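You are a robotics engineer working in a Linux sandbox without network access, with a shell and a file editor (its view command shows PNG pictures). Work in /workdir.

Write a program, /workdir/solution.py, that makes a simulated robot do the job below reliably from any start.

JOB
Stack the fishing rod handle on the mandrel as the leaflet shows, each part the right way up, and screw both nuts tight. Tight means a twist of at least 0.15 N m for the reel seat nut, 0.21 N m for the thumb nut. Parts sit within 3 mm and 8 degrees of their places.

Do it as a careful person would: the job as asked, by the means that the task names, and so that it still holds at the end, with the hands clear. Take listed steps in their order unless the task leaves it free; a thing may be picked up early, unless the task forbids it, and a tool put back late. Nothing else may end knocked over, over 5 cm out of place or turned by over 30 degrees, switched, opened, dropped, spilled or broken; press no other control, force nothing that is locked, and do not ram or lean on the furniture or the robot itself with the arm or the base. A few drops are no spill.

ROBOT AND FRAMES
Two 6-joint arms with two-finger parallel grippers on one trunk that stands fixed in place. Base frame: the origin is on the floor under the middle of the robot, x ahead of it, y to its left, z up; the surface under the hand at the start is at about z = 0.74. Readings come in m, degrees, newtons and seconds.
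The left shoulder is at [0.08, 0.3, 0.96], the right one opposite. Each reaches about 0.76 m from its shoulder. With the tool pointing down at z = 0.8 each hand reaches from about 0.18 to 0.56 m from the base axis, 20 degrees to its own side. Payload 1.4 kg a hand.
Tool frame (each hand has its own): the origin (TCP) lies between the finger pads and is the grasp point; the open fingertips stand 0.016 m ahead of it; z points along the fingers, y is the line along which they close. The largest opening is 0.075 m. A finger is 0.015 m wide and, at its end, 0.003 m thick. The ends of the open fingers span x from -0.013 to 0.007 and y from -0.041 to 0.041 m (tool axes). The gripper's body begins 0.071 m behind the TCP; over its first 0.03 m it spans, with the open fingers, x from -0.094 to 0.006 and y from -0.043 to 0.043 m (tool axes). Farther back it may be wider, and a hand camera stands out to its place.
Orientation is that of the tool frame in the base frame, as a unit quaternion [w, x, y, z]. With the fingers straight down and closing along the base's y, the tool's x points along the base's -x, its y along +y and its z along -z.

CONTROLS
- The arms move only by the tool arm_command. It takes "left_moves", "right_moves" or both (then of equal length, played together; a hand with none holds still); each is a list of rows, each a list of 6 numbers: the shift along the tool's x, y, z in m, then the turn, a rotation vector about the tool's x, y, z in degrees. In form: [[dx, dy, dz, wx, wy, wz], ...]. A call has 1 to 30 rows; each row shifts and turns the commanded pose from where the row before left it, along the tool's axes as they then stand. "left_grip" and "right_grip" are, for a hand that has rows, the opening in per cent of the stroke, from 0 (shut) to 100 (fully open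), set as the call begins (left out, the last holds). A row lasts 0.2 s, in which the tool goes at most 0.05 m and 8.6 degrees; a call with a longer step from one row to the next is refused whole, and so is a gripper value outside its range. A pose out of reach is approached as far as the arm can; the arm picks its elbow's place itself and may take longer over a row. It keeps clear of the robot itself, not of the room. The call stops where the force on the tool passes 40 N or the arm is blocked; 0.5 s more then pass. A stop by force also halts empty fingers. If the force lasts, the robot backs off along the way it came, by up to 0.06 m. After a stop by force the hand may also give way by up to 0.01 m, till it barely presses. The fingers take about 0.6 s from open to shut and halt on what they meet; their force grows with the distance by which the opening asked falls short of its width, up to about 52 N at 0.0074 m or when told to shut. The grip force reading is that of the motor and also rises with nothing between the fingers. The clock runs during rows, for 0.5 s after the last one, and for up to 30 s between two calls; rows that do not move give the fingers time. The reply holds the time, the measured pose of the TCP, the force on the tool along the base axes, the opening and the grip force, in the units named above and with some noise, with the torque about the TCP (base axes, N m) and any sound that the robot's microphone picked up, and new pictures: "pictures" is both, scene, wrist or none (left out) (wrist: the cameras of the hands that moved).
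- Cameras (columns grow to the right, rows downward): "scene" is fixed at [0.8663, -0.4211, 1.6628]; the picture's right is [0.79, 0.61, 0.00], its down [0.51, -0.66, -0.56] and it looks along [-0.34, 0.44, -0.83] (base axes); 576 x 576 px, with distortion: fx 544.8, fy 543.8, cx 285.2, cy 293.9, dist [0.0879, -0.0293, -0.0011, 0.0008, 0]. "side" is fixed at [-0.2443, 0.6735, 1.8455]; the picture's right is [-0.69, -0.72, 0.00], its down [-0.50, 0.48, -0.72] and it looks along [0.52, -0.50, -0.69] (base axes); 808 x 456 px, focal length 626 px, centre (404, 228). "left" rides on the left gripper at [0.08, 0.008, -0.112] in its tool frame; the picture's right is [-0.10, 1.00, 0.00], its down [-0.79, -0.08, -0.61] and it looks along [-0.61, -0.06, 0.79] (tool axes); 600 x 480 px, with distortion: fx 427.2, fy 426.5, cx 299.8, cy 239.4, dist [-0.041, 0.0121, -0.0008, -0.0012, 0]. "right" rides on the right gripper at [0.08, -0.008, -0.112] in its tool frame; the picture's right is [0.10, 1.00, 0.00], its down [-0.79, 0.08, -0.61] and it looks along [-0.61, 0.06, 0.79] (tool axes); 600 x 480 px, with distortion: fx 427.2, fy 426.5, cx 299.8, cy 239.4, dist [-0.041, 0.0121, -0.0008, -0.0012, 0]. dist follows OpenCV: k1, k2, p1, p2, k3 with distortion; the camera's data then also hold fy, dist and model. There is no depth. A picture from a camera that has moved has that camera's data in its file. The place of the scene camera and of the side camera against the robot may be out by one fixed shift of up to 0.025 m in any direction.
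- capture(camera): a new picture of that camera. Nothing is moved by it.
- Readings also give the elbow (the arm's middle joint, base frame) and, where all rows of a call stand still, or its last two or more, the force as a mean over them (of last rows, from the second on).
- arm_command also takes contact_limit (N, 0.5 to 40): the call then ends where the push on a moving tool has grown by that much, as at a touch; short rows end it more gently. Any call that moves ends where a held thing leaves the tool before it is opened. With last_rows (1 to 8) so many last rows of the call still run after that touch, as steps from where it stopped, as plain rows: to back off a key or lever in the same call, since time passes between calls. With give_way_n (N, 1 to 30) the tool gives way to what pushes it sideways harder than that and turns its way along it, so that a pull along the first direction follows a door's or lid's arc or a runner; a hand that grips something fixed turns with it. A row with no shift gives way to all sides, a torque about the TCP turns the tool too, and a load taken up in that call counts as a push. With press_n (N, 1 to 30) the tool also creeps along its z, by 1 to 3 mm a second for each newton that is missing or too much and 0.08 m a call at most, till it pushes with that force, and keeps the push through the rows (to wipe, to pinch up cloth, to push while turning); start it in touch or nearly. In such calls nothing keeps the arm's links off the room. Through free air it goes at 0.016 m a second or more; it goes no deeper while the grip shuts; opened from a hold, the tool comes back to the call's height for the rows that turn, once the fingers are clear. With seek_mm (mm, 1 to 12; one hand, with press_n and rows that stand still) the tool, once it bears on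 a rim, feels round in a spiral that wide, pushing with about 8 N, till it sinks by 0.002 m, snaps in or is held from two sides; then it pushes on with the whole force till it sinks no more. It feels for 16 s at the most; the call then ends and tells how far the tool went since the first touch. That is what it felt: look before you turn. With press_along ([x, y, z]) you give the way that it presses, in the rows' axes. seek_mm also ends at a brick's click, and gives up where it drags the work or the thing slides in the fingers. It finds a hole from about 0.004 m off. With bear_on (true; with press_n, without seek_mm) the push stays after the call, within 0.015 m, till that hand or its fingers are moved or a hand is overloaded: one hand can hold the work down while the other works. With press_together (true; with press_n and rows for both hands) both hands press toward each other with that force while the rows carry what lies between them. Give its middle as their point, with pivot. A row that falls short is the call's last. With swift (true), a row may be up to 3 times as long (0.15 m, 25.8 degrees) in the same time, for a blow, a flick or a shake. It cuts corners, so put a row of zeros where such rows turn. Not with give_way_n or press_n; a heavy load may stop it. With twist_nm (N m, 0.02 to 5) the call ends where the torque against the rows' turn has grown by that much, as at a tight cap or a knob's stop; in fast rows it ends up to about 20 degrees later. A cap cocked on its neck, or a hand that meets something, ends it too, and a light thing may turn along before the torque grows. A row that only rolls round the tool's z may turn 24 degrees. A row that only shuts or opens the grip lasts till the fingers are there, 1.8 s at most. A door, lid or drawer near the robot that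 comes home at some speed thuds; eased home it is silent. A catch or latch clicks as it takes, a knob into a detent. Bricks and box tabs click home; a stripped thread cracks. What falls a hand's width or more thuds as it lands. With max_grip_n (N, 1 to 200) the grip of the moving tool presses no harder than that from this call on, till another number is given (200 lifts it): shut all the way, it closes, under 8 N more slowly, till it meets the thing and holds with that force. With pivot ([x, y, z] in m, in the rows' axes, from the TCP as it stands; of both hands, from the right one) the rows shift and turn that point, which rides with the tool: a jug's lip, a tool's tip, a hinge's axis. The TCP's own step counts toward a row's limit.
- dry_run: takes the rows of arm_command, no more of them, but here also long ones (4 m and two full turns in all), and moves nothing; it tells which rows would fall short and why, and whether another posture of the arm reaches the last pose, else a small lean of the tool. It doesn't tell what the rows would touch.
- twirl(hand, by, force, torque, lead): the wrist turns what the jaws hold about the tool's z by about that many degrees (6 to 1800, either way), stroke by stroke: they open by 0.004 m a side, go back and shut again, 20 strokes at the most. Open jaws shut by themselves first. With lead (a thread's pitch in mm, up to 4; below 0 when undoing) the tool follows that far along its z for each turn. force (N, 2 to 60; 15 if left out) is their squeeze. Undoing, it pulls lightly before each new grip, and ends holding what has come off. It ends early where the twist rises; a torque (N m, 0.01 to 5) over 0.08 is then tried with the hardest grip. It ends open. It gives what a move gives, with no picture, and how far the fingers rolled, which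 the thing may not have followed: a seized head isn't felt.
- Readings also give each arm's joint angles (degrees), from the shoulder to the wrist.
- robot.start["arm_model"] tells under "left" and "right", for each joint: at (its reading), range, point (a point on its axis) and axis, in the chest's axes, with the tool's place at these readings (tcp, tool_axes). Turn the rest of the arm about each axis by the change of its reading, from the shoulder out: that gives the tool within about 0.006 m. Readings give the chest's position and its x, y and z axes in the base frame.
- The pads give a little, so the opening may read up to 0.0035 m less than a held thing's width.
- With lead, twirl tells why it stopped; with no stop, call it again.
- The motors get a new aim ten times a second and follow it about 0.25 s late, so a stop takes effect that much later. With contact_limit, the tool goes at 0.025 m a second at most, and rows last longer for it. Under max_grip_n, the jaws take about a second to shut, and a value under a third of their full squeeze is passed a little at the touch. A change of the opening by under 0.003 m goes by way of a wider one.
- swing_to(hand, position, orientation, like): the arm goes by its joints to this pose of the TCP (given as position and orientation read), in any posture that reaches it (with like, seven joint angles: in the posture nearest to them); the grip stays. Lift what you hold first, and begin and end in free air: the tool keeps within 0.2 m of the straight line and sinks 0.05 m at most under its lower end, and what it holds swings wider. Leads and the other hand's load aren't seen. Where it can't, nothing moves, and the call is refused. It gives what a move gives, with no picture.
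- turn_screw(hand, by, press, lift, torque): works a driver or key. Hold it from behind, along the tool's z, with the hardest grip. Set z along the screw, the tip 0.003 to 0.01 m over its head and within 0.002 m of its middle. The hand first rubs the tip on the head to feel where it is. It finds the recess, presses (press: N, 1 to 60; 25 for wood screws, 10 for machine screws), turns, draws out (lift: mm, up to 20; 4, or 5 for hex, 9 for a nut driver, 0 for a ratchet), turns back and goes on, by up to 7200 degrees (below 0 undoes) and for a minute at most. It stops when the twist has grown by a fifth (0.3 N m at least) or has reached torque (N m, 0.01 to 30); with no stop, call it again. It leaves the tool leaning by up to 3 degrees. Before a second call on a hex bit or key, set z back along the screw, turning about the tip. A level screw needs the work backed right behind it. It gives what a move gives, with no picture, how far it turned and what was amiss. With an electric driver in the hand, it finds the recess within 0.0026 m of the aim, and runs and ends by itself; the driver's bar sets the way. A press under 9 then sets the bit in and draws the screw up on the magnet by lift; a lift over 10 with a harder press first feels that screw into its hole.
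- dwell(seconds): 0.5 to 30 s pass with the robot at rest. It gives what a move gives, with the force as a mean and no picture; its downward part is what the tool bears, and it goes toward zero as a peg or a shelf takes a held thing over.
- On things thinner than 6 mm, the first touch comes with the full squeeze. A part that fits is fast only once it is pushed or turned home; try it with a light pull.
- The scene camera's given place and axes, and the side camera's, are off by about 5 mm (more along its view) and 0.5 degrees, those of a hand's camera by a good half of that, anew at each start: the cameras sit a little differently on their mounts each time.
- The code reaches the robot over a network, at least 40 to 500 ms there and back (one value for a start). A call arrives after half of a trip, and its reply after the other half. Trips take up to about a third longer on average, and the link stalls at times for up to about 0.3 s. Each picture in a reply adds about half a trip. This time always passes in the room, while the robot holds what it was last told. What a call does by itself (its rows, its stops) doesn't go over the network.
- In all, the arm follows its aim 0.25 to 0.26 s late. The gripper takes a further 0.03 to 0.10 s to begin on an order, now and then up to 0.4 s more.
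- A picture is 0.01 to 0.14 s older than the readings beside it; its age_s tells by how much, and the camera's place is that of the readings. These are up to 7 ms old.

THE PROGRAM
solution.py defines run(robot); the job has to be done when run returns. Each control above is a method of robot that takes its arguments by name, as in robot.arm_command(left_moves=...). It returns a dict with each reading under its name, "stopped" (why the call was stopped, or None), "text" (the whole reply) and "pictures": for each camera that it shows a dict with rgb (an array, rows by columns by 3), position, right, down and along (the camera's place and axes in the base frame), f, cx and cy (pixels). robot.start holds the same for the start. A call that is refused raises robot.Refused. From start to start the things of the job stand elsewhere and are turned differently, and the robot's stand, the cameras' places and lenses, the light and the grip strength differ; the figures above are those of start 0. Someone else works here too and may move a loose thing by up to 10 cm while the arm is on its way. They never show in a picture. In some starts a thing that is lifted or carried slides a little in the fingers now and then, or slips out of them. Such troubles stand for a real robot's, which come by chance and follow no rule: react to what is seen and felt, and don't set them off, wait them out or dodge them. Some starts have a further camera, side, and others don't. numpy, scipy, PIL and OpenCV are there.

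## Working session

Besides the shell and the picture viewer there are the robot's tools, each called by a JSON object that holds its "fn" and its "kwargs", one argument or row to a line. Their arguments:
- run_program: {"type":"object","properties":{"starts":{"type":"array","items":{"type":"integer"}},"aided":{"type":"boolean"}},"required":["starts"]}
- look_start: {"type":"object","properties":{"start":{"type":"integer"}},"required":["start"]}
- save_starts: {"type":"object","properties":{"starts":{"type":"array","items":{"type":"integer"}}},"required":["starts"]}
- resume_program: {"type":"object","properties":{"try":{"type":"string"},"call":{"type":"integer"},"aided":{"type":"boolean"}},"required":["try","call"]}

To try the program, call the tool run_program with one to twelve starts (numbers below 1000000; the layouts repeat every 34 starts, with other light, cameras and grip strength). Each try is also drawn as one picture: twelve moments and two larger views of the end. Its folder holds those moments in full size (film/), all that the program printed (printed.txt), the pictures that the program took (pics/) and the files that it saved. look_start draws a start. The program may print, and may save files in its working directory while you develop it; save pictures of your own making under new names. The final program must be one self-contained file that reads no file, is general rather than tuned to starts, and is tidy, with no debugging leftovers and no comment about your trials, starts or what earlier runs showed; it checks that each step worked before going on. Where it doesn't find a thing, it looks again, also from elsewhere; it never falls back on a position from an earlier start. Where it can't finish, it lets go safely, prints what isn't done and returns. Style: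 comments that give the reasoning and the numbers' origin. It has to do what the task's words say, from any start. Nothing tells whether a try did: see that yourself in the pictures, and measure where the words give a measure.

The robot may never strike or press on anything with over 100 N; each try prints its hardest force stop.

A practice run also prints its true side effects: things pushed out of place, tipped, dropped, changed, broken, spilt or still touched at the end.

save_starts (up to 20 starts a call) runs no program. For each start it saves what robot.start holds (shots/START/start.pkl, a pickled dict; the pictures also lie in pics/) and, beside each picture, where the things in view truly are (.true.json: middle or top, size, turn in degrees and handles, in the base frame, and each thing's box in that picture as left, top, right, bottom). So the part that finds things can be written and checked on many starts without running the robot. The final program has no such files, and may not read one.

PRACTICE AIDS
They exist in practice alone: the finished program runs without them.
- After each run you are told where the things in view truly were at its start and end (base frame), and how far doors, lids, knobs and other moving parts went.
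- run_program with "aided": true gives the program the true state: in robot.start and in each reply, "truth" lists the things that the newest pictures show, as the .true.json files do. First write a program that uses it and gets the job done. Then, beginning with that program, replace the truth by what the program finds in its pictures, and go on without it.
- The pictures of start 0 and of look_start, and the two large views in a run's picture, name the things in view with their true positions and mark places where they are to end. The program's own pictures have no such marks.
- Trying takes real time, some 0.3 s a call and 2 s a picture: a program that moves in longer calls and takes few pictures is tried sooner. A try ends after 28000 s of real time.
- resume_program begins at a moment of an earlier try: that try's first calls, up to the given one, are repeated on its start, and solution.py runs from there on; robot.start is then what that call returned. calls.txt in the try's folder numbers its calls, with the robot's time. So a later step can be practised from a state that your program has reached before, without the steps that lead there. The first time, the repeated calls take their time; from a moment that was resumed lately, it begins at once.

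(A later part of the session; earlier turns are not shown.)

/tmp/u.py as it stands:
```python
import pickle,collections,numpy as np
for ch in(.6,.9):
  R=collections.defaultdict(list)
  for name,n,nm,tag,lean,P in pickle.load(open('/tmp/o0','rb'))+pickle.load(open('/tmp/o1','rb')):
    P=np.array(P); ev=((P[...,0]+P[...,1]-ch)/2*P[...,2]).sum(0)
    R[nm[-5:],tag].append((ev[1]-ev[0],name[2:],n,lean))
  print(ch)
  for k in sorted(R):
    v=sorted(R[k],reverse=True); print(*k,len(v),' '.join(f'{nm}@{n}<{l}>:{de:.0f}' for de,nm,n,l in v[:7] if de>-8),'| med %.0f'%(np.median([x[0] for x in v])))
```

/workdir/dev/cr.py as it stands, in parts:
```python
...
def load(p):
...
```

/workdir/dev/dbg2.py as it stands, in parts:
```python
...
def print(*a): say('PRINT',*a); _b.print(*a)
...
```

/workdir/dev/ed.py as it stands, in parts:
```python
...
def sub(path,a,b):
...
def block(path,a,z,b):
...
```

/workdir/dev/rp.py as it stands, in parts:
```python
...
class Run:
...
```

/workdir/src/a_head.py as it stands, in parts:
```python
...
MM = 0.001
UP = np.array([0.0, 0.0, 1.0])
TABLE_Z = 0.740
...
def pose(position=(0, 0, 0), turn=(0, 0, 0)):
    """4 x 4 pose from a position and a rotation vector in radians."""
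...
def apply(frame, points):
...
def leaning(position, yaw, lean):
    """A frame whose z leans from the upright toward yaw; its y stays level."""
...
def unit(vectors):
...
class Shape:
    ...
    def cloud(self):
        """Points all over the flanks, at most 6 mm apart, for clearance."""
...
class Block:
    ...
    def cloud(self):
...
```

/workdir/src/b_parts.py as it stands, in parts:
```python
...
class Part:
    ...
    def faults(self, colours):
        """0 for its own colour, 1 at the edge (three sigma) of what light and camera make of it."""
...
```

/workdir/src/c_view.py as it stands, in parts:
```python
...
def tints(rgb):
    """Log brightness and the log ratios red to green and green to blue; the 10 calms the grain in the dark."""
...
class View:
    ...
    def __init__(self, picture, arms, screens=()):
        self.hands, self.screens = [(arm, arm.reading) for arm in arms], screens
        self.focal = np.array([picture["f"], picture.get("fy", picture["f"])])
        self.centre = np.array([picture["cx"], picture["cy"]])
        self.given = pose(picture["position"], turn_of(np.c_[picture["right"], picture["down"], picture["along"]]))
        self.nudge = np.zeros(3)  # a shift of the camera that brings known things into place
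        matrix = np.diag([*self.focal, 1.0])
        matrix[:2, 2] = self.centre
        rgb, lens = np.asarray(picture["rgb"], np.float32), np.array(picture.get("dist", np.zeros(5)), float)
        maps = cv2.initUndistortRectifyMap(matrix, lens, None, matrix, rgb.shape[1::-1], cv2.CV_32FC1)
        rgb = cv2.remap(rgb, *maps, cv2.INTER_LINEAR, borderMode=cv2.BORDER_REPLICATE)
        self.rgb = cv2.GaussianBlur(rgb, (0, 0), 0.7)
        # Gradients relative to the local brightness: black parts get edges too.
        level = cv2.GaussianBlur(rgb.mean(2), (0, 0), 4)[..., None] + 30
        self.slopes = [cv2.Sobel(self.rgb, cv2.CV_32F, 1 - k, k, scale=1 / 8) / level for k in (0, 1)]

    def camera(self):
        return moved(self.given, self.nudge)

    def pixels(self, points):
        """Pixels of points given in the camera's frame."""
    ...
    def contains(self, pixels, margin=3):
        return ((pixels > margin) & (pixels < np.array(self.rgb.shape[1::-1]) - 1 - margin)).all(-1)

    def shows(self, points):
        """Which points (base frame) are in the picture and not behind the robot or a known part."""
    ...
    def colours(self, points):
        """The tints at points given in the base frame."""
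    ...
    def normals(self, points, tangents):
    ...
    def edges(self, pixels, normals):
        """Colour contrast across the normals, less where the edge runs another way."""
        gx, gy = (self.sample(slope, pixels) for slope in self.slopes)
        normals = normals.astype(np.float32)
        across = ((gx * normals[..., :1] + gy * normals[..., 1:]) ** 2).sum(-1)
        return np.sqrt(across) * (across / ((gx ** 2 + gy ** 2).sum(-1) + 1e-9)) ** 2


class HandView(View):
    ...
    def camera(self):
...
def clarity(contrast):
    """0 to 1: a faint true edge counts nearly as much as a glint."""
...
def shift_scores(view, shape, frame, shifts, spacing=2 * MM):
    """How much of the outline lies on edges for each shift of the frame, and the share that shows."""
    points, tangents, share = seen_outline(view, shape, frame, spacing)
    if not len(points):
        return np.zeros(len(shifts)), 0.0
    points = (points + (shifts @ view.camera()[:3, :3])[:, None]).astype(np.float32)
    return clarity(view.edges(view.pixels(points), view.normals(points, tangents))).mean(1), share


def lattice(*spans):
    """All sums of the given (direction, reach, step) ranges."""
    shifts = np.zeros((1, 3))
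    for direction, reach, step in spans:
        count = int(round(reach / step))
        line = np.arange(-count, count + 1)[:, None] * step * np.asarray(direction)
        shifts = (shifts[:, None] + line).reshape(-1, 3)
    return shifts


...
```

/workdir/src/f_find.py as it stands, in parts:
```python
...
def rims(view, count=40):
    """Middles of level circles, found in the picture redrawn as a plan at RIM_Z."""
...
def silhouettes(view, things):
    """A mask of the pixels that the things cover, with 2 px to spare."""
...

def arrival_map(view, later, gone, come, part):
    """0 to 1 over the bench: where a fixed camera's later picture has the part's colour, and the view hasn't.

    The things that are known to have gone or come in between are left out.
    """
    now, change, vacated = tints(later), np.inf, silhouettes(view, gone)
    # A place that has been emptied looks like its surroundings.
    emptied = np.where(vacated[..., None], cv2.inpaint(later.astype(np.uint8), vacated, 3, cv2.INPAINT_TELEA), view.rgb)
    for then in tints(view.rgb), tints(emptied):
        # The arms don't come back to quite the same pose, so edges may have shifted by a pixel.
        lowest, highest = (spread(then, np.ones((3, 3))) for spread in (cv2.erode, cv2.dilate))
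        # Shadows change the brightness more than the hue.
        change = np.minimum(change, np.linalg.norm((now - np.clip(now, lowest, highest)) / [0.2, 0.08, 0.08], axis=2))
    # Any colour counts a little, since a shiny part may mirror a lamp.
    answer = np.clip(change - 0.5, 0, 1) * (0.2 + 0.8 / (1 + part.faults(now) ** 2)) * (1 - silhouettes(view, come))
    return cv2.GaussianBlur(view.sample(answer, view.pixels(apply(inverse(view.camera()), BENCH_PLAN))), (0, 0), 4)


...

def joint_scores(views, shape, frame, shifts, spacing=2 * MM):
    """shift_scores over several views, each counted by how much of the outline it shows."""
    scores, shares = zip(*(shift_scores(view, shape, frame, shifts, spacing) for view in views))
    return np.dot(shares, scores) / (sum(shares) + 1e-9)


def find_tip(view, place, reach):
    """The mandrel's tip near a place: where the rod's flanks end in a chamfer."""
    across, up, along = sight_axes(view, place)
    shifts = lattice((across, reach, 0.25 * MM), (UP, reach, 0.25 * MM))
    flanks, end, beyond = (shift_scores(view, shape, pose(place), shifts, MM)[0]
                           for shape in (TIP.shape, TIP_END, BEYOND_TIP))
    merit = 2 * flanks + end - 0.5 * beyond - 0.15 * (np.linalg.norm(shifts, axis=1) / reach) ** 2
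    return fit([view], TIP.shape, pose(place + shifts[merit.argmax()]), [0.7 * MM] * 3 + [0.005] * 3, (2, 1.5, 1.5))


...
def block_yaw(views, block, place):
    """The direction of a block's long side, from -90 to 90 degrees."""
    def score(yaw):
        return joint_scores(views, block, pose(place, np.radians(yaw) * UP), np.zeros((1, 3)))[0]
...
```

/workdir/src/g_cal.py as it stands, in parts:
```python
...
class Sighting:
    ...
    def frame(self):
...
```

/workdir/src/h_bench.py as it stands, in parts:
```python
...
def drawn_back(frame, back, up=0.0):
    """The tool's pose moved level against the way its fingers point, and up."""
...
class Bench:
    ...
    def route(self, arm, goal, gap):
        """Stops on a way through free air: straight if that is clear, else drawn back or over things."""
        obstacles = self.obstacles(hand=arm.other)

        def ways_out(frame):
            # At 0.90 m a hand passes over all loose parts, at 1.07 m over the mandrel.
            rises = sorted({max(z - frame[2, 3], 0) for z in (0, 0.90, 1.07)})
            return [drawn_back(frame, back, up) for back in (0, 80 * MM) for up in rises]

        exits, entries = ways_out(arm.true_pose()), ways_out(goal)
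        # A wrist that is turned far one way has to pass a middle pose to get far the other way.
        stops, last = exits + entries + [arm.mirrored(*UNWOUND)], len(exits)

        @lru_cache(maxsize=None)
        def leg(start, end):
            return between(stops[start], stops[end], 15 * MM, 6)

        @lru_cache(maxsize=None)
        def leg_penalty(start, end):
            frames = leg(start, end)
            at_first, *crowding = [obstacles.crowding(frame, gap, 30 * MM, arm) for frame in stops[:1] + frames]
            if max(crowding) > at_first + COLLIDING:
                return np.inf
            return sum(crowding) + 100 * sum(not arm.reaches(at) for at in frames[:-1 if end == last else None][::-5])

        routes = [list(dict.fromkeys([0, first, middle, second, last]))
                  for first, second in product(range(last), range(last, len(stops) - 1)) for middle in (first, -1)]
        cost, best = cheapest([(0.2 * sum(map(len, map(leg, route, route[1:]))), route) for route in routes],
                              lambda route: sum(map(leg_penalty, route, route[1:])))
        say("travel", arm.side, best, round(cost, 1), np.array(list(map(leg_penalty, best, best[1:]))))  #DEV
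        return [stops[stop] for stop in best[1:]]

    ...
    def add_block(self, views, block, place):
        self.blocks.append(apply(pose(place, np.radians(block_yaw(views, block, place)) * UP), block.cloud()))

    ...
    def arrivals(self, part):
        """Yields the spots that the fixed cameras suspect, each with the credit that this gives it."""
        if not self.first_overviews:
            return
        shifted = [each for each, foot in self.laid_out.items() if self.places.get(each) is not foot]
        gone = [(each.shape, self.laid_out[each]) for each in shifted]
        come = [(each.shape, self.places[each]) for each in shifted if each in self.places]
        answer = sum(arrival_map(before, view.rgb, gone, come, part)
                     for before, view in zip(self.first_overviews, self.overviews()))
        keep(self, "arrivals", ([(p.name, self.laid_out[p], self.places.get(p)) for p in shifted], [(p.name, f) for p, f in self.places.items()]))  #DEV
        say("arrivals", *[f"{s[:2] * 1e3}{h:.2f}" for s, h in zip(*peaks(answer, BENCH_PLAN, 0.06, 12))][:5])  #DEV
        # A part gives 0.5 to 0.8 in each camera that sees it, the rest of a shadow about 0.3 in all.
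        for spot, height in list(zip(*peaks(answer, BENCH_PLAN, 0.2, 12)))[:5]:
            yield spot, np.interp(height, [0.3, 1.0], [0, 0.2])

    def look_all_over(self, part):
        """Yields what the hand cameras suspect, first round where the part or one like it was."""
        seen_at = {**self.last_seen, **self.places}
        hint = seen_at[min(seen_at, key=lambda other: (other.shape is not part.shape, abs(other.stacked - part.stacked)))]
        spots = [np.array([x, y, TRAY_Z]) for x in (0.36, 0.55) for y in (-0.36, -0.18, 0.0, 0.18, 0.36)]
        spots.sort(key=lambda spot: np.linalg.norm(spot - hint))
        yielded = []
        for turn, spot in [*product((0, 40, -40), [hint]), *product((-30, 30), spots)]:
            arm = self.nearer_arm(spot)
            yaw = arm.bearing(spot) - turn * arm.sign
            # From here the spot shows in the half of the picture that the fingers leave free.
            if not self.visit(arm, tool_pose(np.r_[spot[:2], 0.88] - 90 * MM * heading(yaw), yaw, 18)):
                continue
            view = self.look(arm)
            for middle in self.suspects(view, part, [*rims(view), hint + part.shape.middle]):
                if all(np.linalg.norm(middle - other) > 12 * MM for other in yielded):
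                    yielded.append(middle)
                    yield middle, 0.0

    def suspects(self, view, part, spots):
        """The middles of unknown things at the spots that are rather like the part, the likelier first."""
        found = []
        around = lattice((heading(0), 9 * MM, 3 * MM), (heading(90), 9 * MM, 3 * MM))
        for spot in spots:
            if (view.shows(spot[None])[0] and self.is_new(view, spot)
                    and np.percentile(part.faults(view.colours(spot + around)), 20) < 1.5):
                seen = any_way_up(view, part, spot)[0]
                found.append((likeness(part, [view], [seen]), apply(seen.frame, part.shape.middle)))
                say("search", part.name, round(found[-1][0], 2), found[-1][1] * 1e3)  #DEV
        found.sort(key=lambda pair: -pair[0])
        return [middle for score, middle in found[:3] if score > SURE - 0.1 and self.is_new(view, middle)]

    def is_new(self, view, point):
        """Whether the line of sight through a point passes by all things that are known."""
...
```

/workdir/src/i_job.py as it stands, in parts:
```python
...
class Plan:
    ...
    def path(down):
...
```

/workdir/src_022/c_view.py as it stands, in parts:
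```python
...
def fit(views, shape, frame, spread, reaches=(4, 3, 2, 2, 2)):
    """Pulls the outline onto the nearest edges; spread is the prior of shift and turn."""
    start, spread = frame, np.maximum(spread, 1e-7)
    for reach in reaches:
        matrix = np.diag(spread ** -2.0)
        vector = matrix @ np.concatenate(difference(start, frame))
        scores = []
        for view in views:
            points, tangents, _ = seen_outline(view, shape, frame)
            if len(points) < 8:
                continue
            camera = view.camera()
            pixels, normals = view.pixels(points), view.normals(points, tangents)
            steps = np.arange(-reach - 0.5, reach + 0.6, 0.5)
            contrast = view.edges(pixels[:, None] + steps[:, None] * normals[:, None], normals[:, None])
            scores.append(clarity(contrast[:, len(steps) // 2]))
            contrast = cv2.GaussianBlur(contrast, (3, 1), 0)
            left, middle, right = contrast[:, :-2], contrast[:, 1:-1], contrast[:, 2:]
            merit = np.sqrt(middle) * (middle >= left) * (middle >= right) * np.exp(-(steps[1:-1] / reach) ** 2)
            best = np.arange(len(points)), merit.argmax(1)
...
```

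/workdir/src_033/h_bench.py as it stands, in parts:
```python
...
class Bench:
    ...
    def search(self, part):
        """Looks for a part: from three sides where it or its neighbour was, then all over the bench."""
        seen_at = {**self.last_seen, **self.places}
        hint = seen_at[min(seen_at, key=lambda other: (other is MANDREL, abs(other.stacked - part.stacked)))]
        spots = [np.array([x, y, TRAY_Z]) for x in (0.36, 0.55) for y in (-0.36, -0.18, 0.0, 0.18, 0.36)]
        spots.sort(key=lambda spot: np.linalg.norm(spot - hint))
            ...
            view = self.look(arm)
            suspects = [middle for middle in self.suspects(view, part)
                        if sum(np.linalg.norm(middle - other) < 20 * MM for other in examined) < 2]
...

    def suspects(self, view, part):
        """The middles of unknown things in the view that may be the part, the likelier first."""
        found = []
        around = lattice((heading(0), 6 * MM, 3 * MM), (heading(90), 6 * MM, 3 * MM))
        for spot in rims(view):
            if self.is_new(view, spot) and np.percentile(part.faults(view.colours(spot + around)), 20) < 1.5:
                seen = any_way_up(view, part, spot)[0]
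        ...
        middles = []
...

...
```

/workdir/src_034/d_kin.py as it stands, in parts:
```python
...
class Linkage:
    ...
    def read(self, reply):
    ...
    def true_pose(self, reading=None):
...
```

View /workdir/runs/036_start42/film.png

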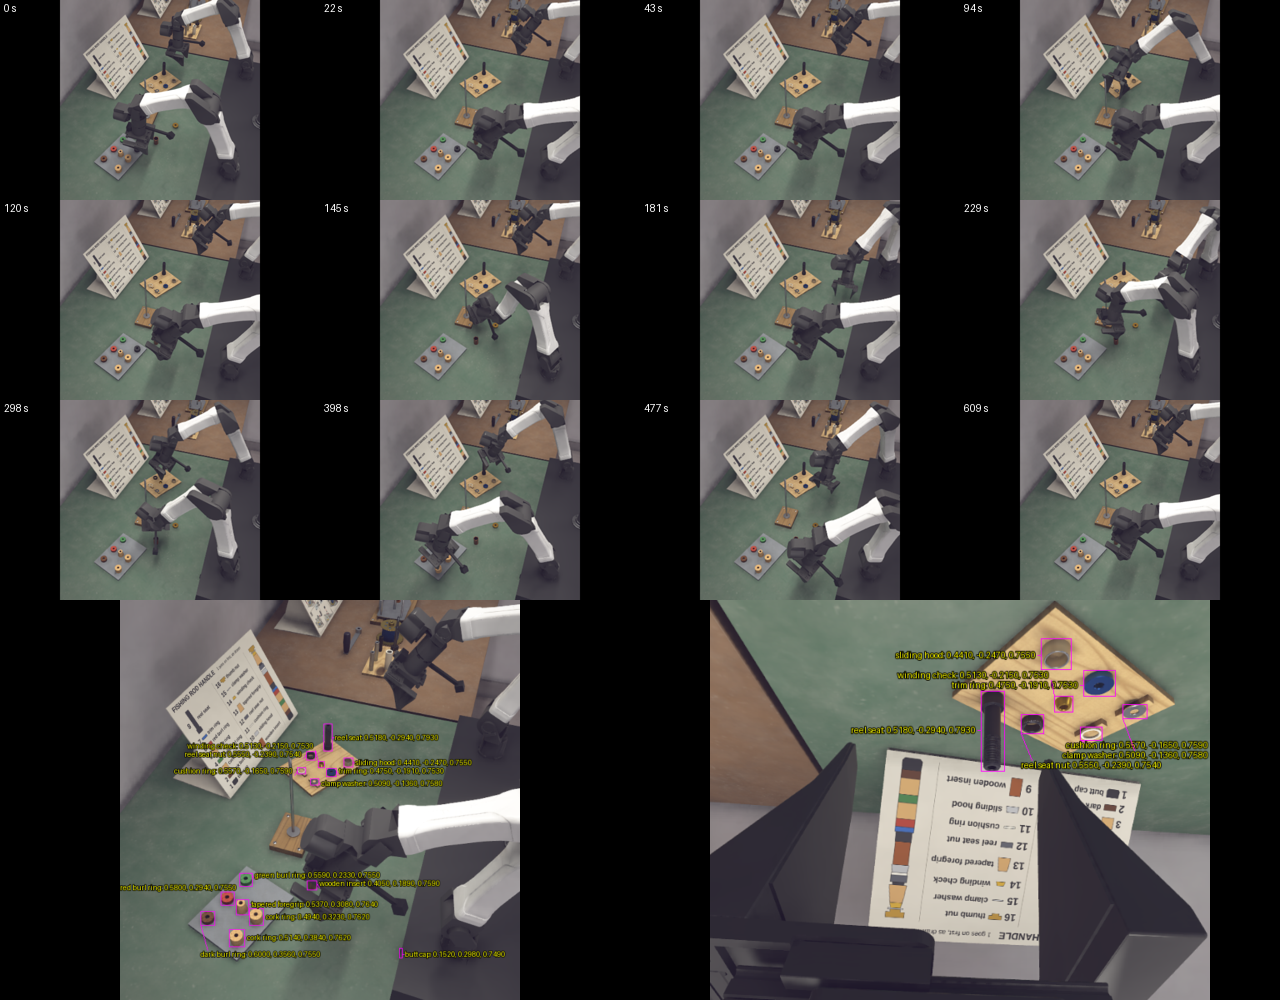

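```bash
cd /workdir && for f in runs/022_*/out.txt runs/033_*/out.txt runs/02[3-9]_*/out.txt runs/03[0-2]_*/out.txt; do grep -E "^==|left the tool" $f | awk -v f=${f:5:11} '/^==/{p=$2" "$3;next}{print f,p,$0}' | sed -E 's/ F\[[^]]*\] Tz[^ ]*//; s/\(.*hand\).*//; s/ +/ /g; s/arm t[0-9\/]+//'; done | cut -c1-130 | head -60; python3 - <<'E'
import sys; sys.path.insert(0,'/workdir/dev')
from cr import load
import numpy as np
from scipy.spatial.transform import Rotation as R
np.set_printoptions(precision=0,suppress=True,linewidth=200)
for s,n in((42,68),(46,77),(47,297)):
    L=load(f'/workdir/runs/036_start{s}/log.pkl'); q=L[n-1][2]; p=np.array(q['left_position']); r=R.from_quat(np.roll(q['left_orientation'],-1)); o=[]
    for row in L[n][1]['left_moves']:
        p=p+r.apply(row[:3]); r=r*R.from_rotvec(np.radians(row[3:])); o.append(p*1e3)
    print(s,*o)
E
```

```text
022_start13 tapered foregrip #552  L1 [608.2 287.2 755.1] g12.2/0 stopped in row 1 
022_start13 winding check #594  R4 [ 440.9 -218. 792. ] g0.0/16 stopped in row 4 
022_start13 winding check #604  R1 [ 445.8 -224.5 756.5] g0.0/0 stopped in row 1 
022_start13 winding check #620  R4 [ 436.1 -223. 759.1] g0.0/41 stopped in row 1 
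022_start14 sliding hood #301  R3 [ 330.8 -271.3 811.9] g6.3/0 stopped in row 3 
022_start16 red burl #198  L17 [ 433.5 95. 1068.4] g4.3/0 heard: thud stopped in row 13 
022_start17 wooden insert #271  L14 [ 421.4 116.2 1027.8] g0.0/21 stopped in row 8 
022_start18 winding check #551  R4 [ 500.1 49.1 1030.3] g7.3/11 stopped in row 4 
022_start25 sliding hood #310  R17 [ 496.2 56.1 1055.4] g6.2/0 heard: thud stopped in row 17 
022_start25 sliding hood #332  R4 [456.2 -21.2 768.3] g14.8/0 stopped in row 3 
033_start26 cushion ring #334  R15 [ 477.1 43.6 1060.9] g0.2/0 heard: thud stopped in row 13 
033_start27 thumb nut #617  R15 [416.7 -11.3 995.2] g2.6/0 stopped in row 9 
033_start28 red burl #201  L18 [ 438.3 116.7 1053.3] g0.0/29 heard: thud stopped in row 13 
033_start28 sliding hood #371  R13 [488.6 53.2 979.8] g13.3/7 stopped in row 4 
033_start29 winding check #568  R16 [ 436. -31.5 1021.4] g0.0/27 heard: thud stopped in row 10 
033_start30 dark burl #91  L17 [ 419.9 105.9 1065.1] g0.0/9 heard: thud stopped in row 13 
033_start31 sliding hood #366  R13 [489.6 46.6 959.6] g15.1/11 stopped in row 13 
033_start31 reel seat #409  R16 [ 449.6 -103.7 944.8] g0.0/33 stopped in row 7 
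033_start32 green burl #137  L15 [ 429.9 137.6 1002.6] g0.0/11 stopped in row 8 
033_start34 wooden insert #270  L14 [ 493.7 69.9 1073.4] g0.0/39 heard: thud stopped in row 14 
033_start34 winding check #581  R6 [ 464.3 -200. 814.7] g0.0/10 stopped in row 6 
033_start35 winding check #581  R16 [ 474.2 42.9 1062.9] g0.0/25 heard: thud stopped in row 14 
033_start35 winding check #621  R3 [ 490.9 56.6 1031.5] g7.4/31 stopped in row 3 
033_start36 cushion ring #375  R15 [ 475.4 50. 1066.7] g0.0/40 heard: thud stopped in row 13 
033_start36 tapered foregrip #616  L13 [ 474.9 72.9 1024.8] g0.0/0 stopped in row 13 
033_start37 cushion ring #343  R13 [494.5 42.1 961. ] g10.7/14 stopped in row 13 
033_start37 winding check #529  R2 [ 501. 46.5 1020.8] g7.2/37 stopped in row 2 
023_start13 #71  R6 [ 442.1 -215.6 771.5] g0.0/24 stopped in row 3 
023_start13 #78  R6 [ 450.4 -212.7 771.5] g14.4/0 stopped in row 3 
023_start13 #87  R6 [ 453.4 -211.1 770.3] g4.7/0 stopped in row 3 
023_start13 #96  R6 [ 455.1 -211.6 769.8] g0.0/5 stopped in row 4 
023_start13 #105  R6 [ 459. -210.2 771.2] g13.7/0 stopped in row 3 
023_start13 #183  R2 [ 430.9 -211.5 761.1] g18.7/0 stopped in row 2 
023_start13 #195  R7 [ 450.5 -214.5 761.5] g0.0/0 stopped in row 7 
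023_start13 #204  R1 [ 441. -222.6 760.7] g0.0/40 stopped in row 1 
023_start13 #214  R2 [ 416.6 -228.2 761.1] g18.0/0 stopped in row 2 
023_start23 #10  R6 [ 487.8 -217.1 795.6] g0.0/13 stopped in row 4 
023_start23 #18  R6 [ 490.8 -217.9 797.7] g0.0/2 stopped in row 3 
023_start23 #25  R6 [ 492.6 -217.1 794.5] g14.7/1 stopped in row 3 
023_start23 #43  R6 [ 484.7 -216.2 792.4] g0.0/0 stopped in row 4 
024_start13 #93  R2 [ 439.5 -217.9 756.2] g0.0/7 stopped in row 2 
024_start13 #104  R3 [ 413.4 -221.5 758.9] g0.0/15 stopped in row 3 
024_start13 #127  R3 [ 437.9 -215.3 755.4] g0.0/21 stopped in row 3 
024_start13 #151  R3 [ 435.6 -216.3 756.7] g0.0/33 stopped in row 3 
024_start13 #188  R3 [ 433.8 -215.4 755. ] g0.0/41 stopped in row 3 
024_start13 #198  R3 [ 400.6 -223.2 757.7] g0.0/40 stopped in row 3 
024_start13 #223  R14 [ 436.8 -221.2 755.2] g0.0/8 stopped in row 6 
024_start13 #233  R3 [ 413.4 -223.6 758.5] g0.0/3 stopped in row 3 
024_start13 #243  R3 [ 393.7 -227.7 756.8] g0.0/0 stopped in row 3 
024_start13 #281  R2 [ 437. -220.6 756.5] g0.0/18 stopped in row 2 
024_start13 #293  R3 [ 416.5 -222.2 758.9] g0.0/28 stopped in row 3 
024_start13 #318  R2 [ 438.9 -214.8 756.7] g0.0/22 stopped in row 2 
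024_start18 #38  R2 [ 427.8 -208.8 759.2] g0.0/32 stopped in row 2 
024_start18 #48  R2 [ 412.7 -213.9 759.6] g0.9/0 stopped in row 2 
024_start18 #70  R2 [ 412.6 -215.4 757.6] g0.0/14 stopped in row 2 
024_start18 #82  R2 [ 398.1 -220.1 759.2] g0.0/13 stopped in row 2 
024_start18 #92  R2 [ 380. -227.9 759.9] g0.0/26 stopped in row 2 
024_start18 #179  R2 [ 426.4 -211. 754.9] g0.0/33 stopped in row 2 
024_start18 #216  R2 [ 429.5 -214.6 754.9] g0.0/3 stopped in row 2 
024_start18 #236  R2 [ 392.6 -223.2 759.2] g0.0/10 stopped in row 2 
42 [463. 246. 830.] [458. 228. 859.] [454. 211. 887.] [449. 194. 916.] [444. 177. 945.] [440. 159. 973.] [ 435.  142. 1002.] [ 431.  125. 1030.] [ 426.  108. 1059.] [ 449.   95. 1057.] [ 473.   82. 1055.] [ 496.   69. 1054.] [ 496.   69. 1054.] [ 496.   69. 1054.] [ 496.   69. 1054.]
46 [511. 230. 851.] [499. 213. 879.] [487. 197. 908.] [476. 180. 936.] [464. 164. 965.] [453. 147. 993.] [ 441.  130. 1022.] [ 429.  114. 1050.] [ 418.   97. 1079.] [ 441.   84. 1077.] [ 465.   72. 1076.] [ 488.   59. 1074.] [ 488.   59. 1074.] [ 488.   59. 1074.] [ 488.   59. 1074.]
47 [566. 147. 843.] [566. 147. 874.] [566. 148. 905.] [566. 148. 936.] [566. 148. 967.] [566. 148. 998.] [ 566.  148. 1029.] [ 566.  148. 1060.] [ 548.  129. 1063.] [ 530.  110. 1066.] [ 512.   90. 1069.] [ 493.   71. 1072.] [ 493.   71. 1072.] [ 493.   71. 1072.] [ 493.   71. 1072.]
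```

```bash
cd /workdir && cat > dev/gp.py <<'E'
import sys; sys.path.insert(0,'/workdir/dev')
from rp import *
for name in sys.argv[1:]:
    r=Run(name); s=name; arm=None
    H={k[1]:k[3] for k in r.K if k[0]=='held'}
    for kind,n,part,l in r.events:
        if kind=='plan': arm=r.b.arms['right' in l]; fresh=True
        elif kind=='PRINT' and 'check' in part and 'All' not in l: s+=' !'+l.split(':')[1][-12:]
        elif kind=='measure' and fresh and arm.side=='right':
            fresh=False; m=n
            while 'left_position' not in r.L[m][2]: m-=1
            arm.read(r.L[m][2]); T=arm.true_pose(); F=H[n][0]; c=apply(T,[5.5*MM,0,16*MM])-F[:3,3]; z=F[:3,2]; x=unit(np.cross(T[:3,1],z))
            s+=f' {part.split()[0][:4] if "nut" not in part else "nut"}:{c@x*1e3:.1f},{c@z*1e3:.1f},{np.degrees(np.arccos(-T[:3,2]@z)):.0f}'
    print(s,flush=True)
E
export OMP_NUM_THREADS=1; python3 dev/gp.py 036_38 036_39 036_43 036_45 036_49 033_26 033_27 033_29 033_30 033_31 033_32 033_33 033_34 033_35 033_36 033_37; python3 dev/cr.py 9 036_43:.:check:530-620 036_39:.:check:545-610 036_38:.:check:570-600 036_39:.:thumb:640-680
```

```text
036_38 trim:5.2,0.9,53 reel:0.8,31.8,58 slid:2.8,1.4,54 cush:4.9,-3.4,56 nut:2.5,1.6,54 wind:2.3,2.1,54 ! the fingers clam:3.9,-6.0,53 nut:1.9,4.0,54
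036_39 trim:2.5,1.1,53 reel:3.3,29.9,52 slid:2.0,0.7,53 cush:4.3,-3.2,57 nut:2.7,0.9,53 ! close on it wind:3.8,1.6,52 ! the fingers clam:3.6,-5.0,57
036_43 trim:1.8,2.5,54 reel:-0.6,31.7,56 slid:1.6,1.4,54 cush:3.5,-2.5,57 nut:6.0,2.6,60 ! close on it wind:4.7,2.0,57 clam:3.2,-3.3,57
036_45 trim:5.6,1.5,53 reel:1.7,34.0,56 slid:5.4,1.0,54 slid:5.8,7.7,55 cush:5.3,-2.7,58 nut:2.5,3.6,61 wind:4.5,0.6,54 clam:5.7,-2.9,58 nut:3.1,4.5,54
036_49 trim:1.5,1.5,53 reel:0.2,30.9,56 slid:3.2,1.1,54 cush:1.1,-2.8,56 nut:3.1,1.0,54 ! close on it wind:2.5,1.8,53 clam:3.7,-3.4,57 nut:-1.7,3.2,52
033_26 trim:-0.2,1.7,53 reel:2.4,31.2,51 slid:1.1,1.4,54 cush:0.2,1.2,53 nut:3.1,1.5,53 wind:2.5,1.1,55 clam:3.0,-3.9,53 nut:1.6,3.3,50
033_27 trim:2.3,1.3,53 reel:0.4,32.9,57 slid:2.7,3.1,56 cush:2.9,-3.3,57 nut:2.7,2.0,54 wind:4.1,7.6,53 clam:4.2,-3.6,57
033_29 trim:1.9,1.7,53 reel:-1.1,32.1,54 slid:-0.4,3.3,55 cush:2.1,-2.4,56 nut:-2.4,1.3,53 ! the fingers !t on the rod ! (left hand) ! (left hand) !(right hand) ! (left hand) !(right hand) ! (left hand) !(right hand) ! (left hand) !(right hand) !ed. Not done
033_30 trim:2.5,1.8,53 reel:2.4,32.1,58 slid:3.9,1.6,55 cush:3.7,-3.0,57 nut:-0.9,2.9,55 ! close on it wind:2.9,2.1,56 clam:7.0,-4.5,55 nut:1.7,5.0,50
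033_31 trim:3.7,3.3,56 reel:-1.4,33.2,57 slid:0.5,2.0,56 cush:3.9,-2.5,57
033_32 trim:3.8,3.1,58 reel:-1.1,32.0,57 slid:2.3,1.8,55 cush:3.6,-2.8,57 nut:-0.5,1.8,54 wind:2.9,3.0,57 clam:4.0,-4.3,57 nut:2.8,3.6,50
033_33 trim:4.3,1.4,53 reel:-0.1,31.8,58 slid:3.9,1.1,55 cush:3.6,-3.2,56 nut:1.5,1.3,53 ! close on it wind:2.5,2.9,56 clam:3.5,-4.5,53 nut:5.3,2.1,52
033_34 trim:1.6,0.9,55 reel:3.1,31.1,53 slid:3.3,2.6,54 cush:2.1,-2.9,56 nut:5.1,2.4,54 ! the fingers wind:2.8,3.8,59 clam:3.5,-4.7,54
033_35 trim:-0.5,2.0,53 reel:0.3,33.1,53 slid:-1.3,2.0,55 cush:0.2,-3.0,57 nut:-0.0,1.8,53 ! the fingers !t on the rod wind:-0.6,1.6,50 ! the fingers clam:1.1,-3.7,54 nut:-1.6,4.4,50
033_36 trim:3.6,1.8,53 reel:-2.1,34.5,58 slid:3.9,2.5,55 cush:2.5,1.7,51 nut:0.2,2.1,54 wind:4.0,4.4,55 clam:4.6,-3.8,57
033_37 trim:1.1,1.4,53 reel:-1.2,32.8,56 slid:1.5,3.6,55 cush:-4.0,-2.2,57 nut:0.4,2.7,54 wind:1.6,3.9,56 ! the fingers clam:1.4,-3.9,53
39
```

View /tmp/a.png

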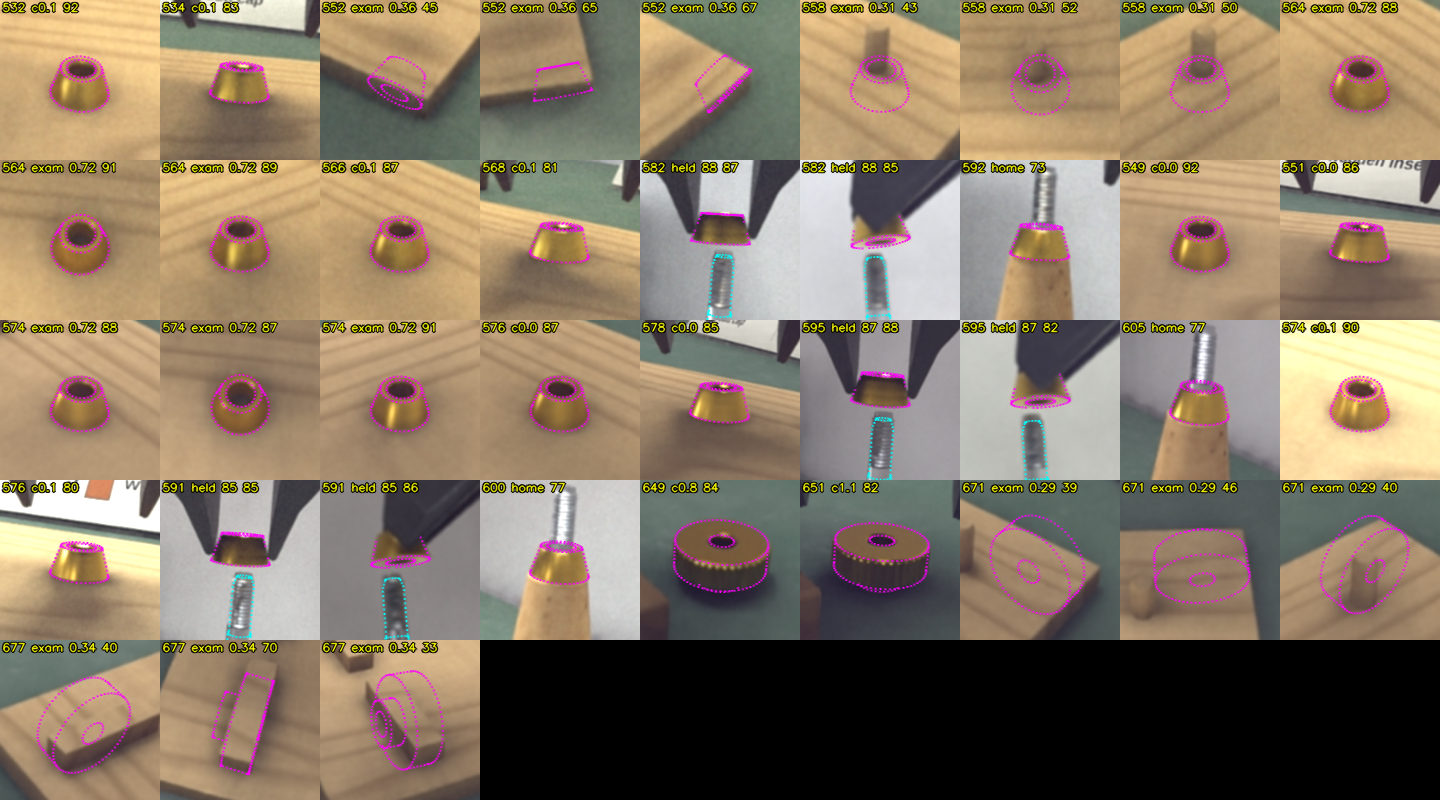

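```bash
cd /workdir && sed -n '/== thumb/,$p' runs/036_start39/out.txt | grep -v "^travel" | cut -c1-140 | awk 'NR<=32 || /^search|^arriv|cap.*(left|right)/' | head -70 | tr '\n' '|' | sed 's/ cap t0\/[0-9]*//g; s/arm t[0-9\/]* //g; s/  */ /g'; python3 - <<'E'
import sys; sys.path.insert(0,'/workdir/dev')
from cr import load
import cv2,numpy as np
L=load('/workdir/runs/036_start39/log.pkl')
ns=[i for i in range(660,712) if L[i][0]=='capture']; print(ns)
ims=[]
for n in [ns[0],ns[1],705,707]:
    if L[n][0]!='capture': n+=1
    p=list(L[n][2]['pictures'].values())[0]; im=cv2.resize(cv2.imdecode(p['rgb'],1)[...,::-1],(600,480)); cv2.putText(im,str(n),(5,20),0,.7,(0,255,255),2); ims.append(im)
cv2.imwrite('/tmp/a.png',np.vstack([np.hstack(ims[:2]),np.hstack(ims[2:])]))
E
```

```text
== thumb nut|plan right 50 18 40 0 10.42| #647 L13 [320.4 337.4 945.2] F[ 0. -0.1 -0.2] Tz0.01 g75.0/0| #648 R21 [538.5 -21.6 820.8] F[-2.1 -0.3 0.1] Tz-0.01 g45.9/0| #649 right|sight 0.84 0.76 [ 3.1 5.5 -0.7]| #650 R7 [577.8 25.8 782.1] F[-2.2 -2.2 -0.2] Tz0.02 g45.9/0| #651 right|sight 0.82 1.13 [ 0.8 -0.2 0.5]|foot [581. 32.8 740. ] [3. 4.5 0.3]| #652 R2 [578.3 26.1 768.1] F[-2.6 -2.1 1.1] Tz0.02 g45.9/0| #653 R1 [578.9 27. 764.5] F[ 2.2 1. -0.1] Tz-0.02 g45.9/0| #654 R1 [578.5 25.3 764.1] F[ 1.5 0.6 -0.5] Tz0.02 g45.9/0| #655 R1 [578.8 27.1 766.2] F[-2.3 -1.3 0.9] Tz0.03 g45.9/0| #656 R1 [580. 26.5 765.1] F[ 0.3 -0.4 0.8] Tz0.0 g45.9/0| #657 R1 [579.5 26.4 762.7] F[-2.1 -0.8 -0.2] Tz0.02 g45.9/0| #658 R1 [580. 26.5 763. ] F[ 1. -0.5 0.3] Tz-0.02 g28.3/25| #659 R6 [578.4 26.2 805.6] F[-0.3 0.8 -0.3] Tz0.01 g0.0/2 stopped in row 6 (right hand): the held thing left the tool; the|PRINT thumb nut: it left the fingers|== thumb nut| #660 R17 [ 319.2 -340. 948.7] F[-0.2 -0.8 -0.8] Tz-0.03 g74.9/0|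 #661 R1 [ 321. -340.4 950.4] F[-1. 1.4 -0.6] Tz0.0 g74.9/0| #662 L1 [321.1 338. 946.1] F[-0.1 0.1 -0.2] Tz0.0 g75.0/0| #663 L1 [319.9 339.5 944.8] F[ 0.6 -0.6 0.2] Tz0.04 g75.0/0| #664 scene| #665 side|arrivals [ 572. -248.]0.33 [ 450. -136.]0.26 [442. 402.]0.21 [510. 42.]0.21 [ 504. -124.]0.19| #666 R11 [ 543.6 -287.3 839.2] F[-0.4 -0.1 -0.1] Tz0.03 g74.9/0| #667 right| #668 R9 [ 558.3 -249.9 849.5] F[-1.6 -1.1 -0.2] Tz0.0 g74.9/0| #669 right| #670 R9 [ 528.5 -221.8 832.2] F[ 0.2 0. -0.2] Tz0.01 g74.9/0| #671 right| #673 right| #675 right| #677 right| #679 left| #681 left| #683 left| #686 left| #688 left| #690 right|search thumb nut 0.39 [ 566.1 -244.7 760.3]|search thumb nut 0.61 [ 492.3 -127.3 772.2]|search thumb nut 0.38 [ 726.4 -172.3 750.2]|search thumb nut 0.38 [ 673.1 -240.7 761. ]|search thumb nut 0.38 [ 459.3 -135.5 770. ]|search thumb nut 0.37 [ 726.6 -172.4 750.1]|search thumb nut 0.57 [ 506.7 -125.9 756.5]|search thumb nut 0.39 [766.2 56.3 751.3]|search thumb nut 0.39 [ 566.2 -244.7 760.2]|search thumb nut 0.36 [ 732. -134.5 752.6]|search thumb nut 0.35 [759.1 37.7 752.5]|search thumb nut 0.36 [ 731.2 -134.4 753. ]|search thumb nut 0.46 [ 698. -258.2 759.1]|search thumb nut 0.39 [ 737.8 -127.8 750.5]|search thumb nut 0.5 [489.4 -94.5 757. ]|search thumb nut 0.39 [ 566.2 -244.7 760.2]|search thumb nut 0.24 [ 551.5 -253.6 758.2]|search thumb nut 0.37 [529.6 -85.1 756.8]|search thumb nut 0.49 [514.8 -88.5 757.6]|search thumb nut 0.36 [520. -87.8 769.6]|search thumb nut 0.38 [ 664.1 -124.8 752.7]|search thumb nut 0.31 [ 457.6 -273.2 760.3]|search thumb nut 0.29 [ 459.1 -275.2 757.8]|search thumb nut 0.32 [ 508.7 -260. 760.9]|search thumb nut 0.3 [ 460.2 -275.9 757.2]|search thumb nut 0.51 [ 754. -255.9 753.7]|search thumb nut 0.32 [ 505.3 -268.1 752.2]|search thumb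 nut 0.37 [529.5 -85.1 756.8]|[664, 665, 667, 669, 671, 673, 675, 677, 679, 681, 683, 686, 688, 690, 692, 694, 697, 699, 701, 703, 705, 708, 710]
```

View /tmp/a.png

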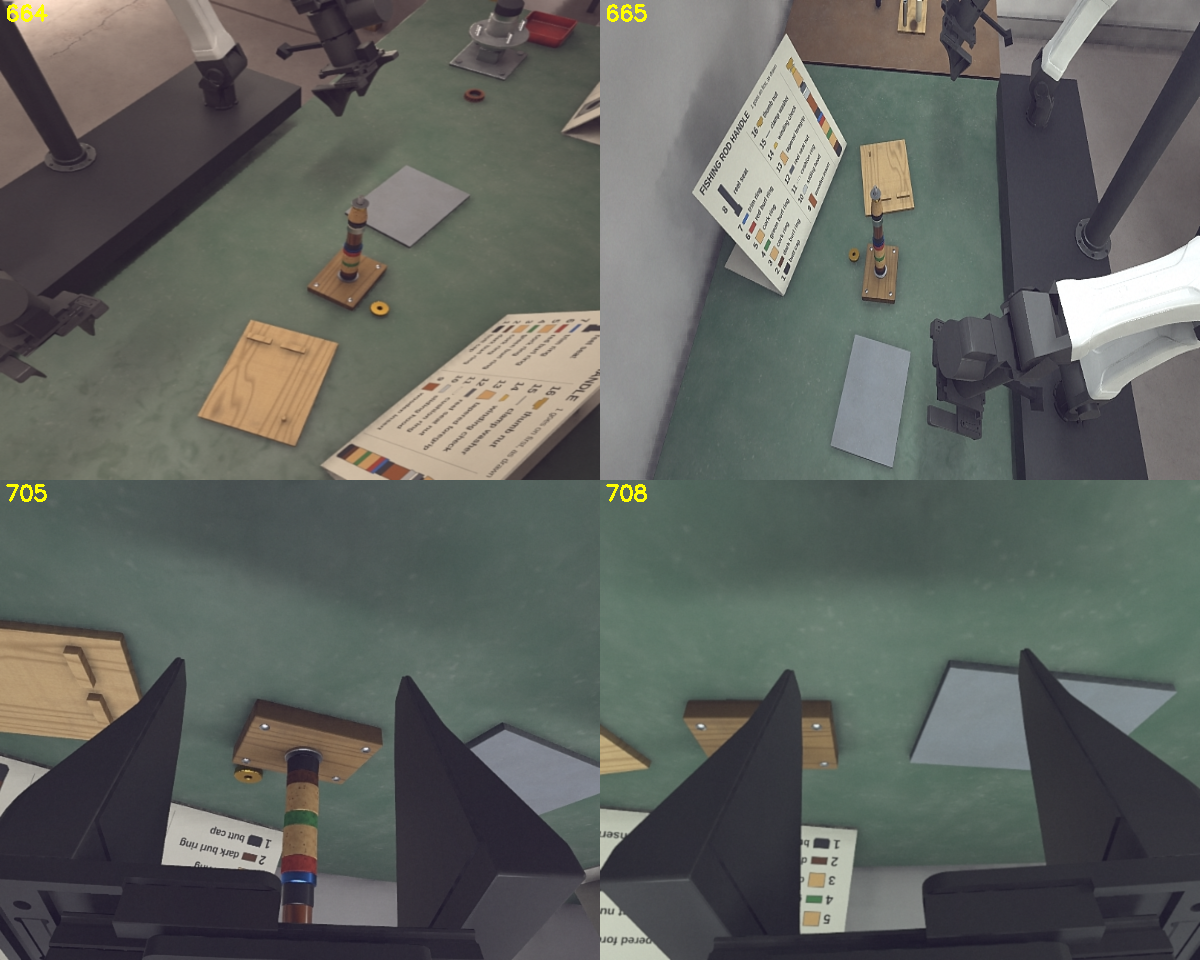

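```bash
cd /workdir && cp -r src src_036 && cat > /tmp/e.py <<'E'
import sys; sys.path.insert(0,'/workdir/dev')
from ed import *
V='src/c_view.py'
block(V,'        matrix = np.diag([*self.focal, 1.0])','    def camera(self):','''        self.raw, self.lens = np.asarray(picture["rgb"]), np.array(picture.get("dist", np.zeros(5)), float)
        self.size = self.raw.shape[1::-1]

    @lru_cache(maxsize=4)
    def developed(self):
        """The picture without distortion, and its two gradients; they take 10 MB, so only a few are kept."""
        matrix = np.diag([*self.focal, 1.0])
        matrix[:2, 2] = self.centre
        maps = cv2.initUndistortRectifyMap(matrix, self.lens, None, matrix, self.size, cv2.CV_32FC1)
        rgb = cv2.remap(np.float32(self.raw), *maps, cv2.INTER_LINEAR, borderMode=cv2.BORDER_REPLICATE)
        smooth = cv2.GaussianBlur(rgb, (0, 0), 0.7)
        # Gradients relative to the local brightness: black parts get edges too.
        level = cv2.GaussianBlur(rgb.mean(2), (0, 0), 4)[..., None] + 30
        return smooth, [cv2.Sobel(smooth, cv2.CV_32F, 1 - k, k, scale=1 / 8) / level for k in (0, 1)]

    @property
    def rgb(self):
        return self.developed()[0]

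''')
sub(V,'np.array(self.rgb.shape[1::-1]) - 1','np.array(self.size) - 1')
sub(V,'for slope in self.slopes)','for slope in self.developed()[1])')
block(V,'    points = (points + (shifts @ view.camera()','\n\ndef lattice','''    scores = []
    for batch in np.array_split(shifts @ view.camera()[:3, :3], len(shifts) // 500 + 1):
        shifted = (points + batch[:, None]).astype(np.float32)
        scores.append(clarity(view.edges(view.pixels(shifted), view.normals(shifted, tangents))).mean(1))
    return np.concatenate(scores), share
''')
F='src/f_find.py'
block(F,'def joint_scores','def find_tip','')
block(F,'    def score(yaw):',None,'''    yaws = np.arange(-90, 90, 2)
    merit = [[np.multiply(*shift_scores(view, block, leaning(place, yaw, 0), np.zeros((1, 3)))) for yaw in yaws]
             for view in views]
    return yaws[np.sum(merit, axis=0).argmax()]
''')
block(F,'def arrival_map','        # The arms don','''def emptied(view, later, things):
    """The view's picture with the things' places looking like their surroundings in the later one."""
    vacated = silhouettes(view, things)
    return np.where(vacated[..., None], cv2.inpaint(np.uint8(later), vacated, 3, cv2.INPAINT_TELEA), view.rgb)


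def arrival_map(view, later, gone, come, part):
    """0 to 1 over the bench: where a fixed camera's later picture has the part's colour, and the view hasn't.

    The things that are known to have gone or come in between are left out. The first of those gone is
    the part itself: if it still stands there, that counts as an arrival.
    """
    now, change = tints(later), np.inf
    for then in tints(emptied(view, later, gone[:1])), tints(emptied(view, later, gone)):
''')
B='src/h_bench.py'
sub(B,'''for each in shifted]
        come''','''for each in [part] + shifted]
        come''')
sub(B,'''        yielded = []
        for turn, spot''','''        yielded = []
        if part in self.last_seen:
            yield hint + part.shape.middle, 0.0
        for turn, spot''')
sub(B,'self.suspects(view, part, [*rims(view), hint + part.shape.middle])','self.suspects(view, part)')
sub(B,'''    def suspects(self, view, part, spots):
        """The middles of unknown things at the spots that''','''    def suspects(self, view, part):
        """The middles of unknown things in the view that''')
sub(B,'''        for spot in spots:
            if (view.shows(spot[None])[0] and self.is_new(view, spot)
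                    and np.percentile(part.faults(view.colours(spot + around)), 20) < 1.5):''','''        for spot in rims(view):
            if self.is_new(view, spot) and np.percentile(part.faults(view.colours(spot + around)), 20) < 1.5:''')
sub(B,'apply(pose(place, np.radians(block_yaw(views, block, place)) * UP), block.cloud())','apply(leaning(place, block_yaw(views, block, place), 0), block.cloud())')
block(B,'            # At 0.90 m a hand','        exits, entries','''            # At 0.90 m a hand passes over all loose parts, at 1.07 m over the mandrel.
            rises = sorted({max(z - frame[2, 3], 0) for z in (0, 0.90, 1.07)})
            # At 0.81 m it passes over all but the reel seat.
            rises += [0.81 - frame[2, 3]] * (arm.load is not None and frame[2, 3] > 0.90)
            return [drawn_back(frame, back, up) for back in (0, 80 * MM) for up in rises]

''')
sub(B,'''        routes = [list(dict''','''        def leg_cost(start, end):
            # Loads are carried low: a ring that falls far bounces, and may roll off the table.
            return sum(0.2 + 5 * (arm.load is not None) * (frame[2, 3] - TABLE_Z) for frame in leg(start, end))

        routes = [list(dict''')
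sub(B,'(0.2 * sum(map(len, map(leg, route, route[1:]))), route)','(sum(map(leg_cost, route, route[1:])), route)')
E
python3 /tmp/e.py && OMP_NUM_THREADS=1 python3 dev/replay.py 036_40
```

```text
find_mount 0.7s 187 187 | find_mount 0.7s 195 195 | calibrate 0.7s 276 256 | calibrate 0.7s 276 256 | block_yaw 2.2s 276 199 | calibrate 1.0s 276 208 | block_yaw 1.3s 276 208 | block_yaw 1.4s 276 208 | block_yaw 2.8s 276 208 | block_yaw 2.8s 276 208 | register 2.4s 276 217 | register 2.8s 276 226 | 89.63344240188599
```

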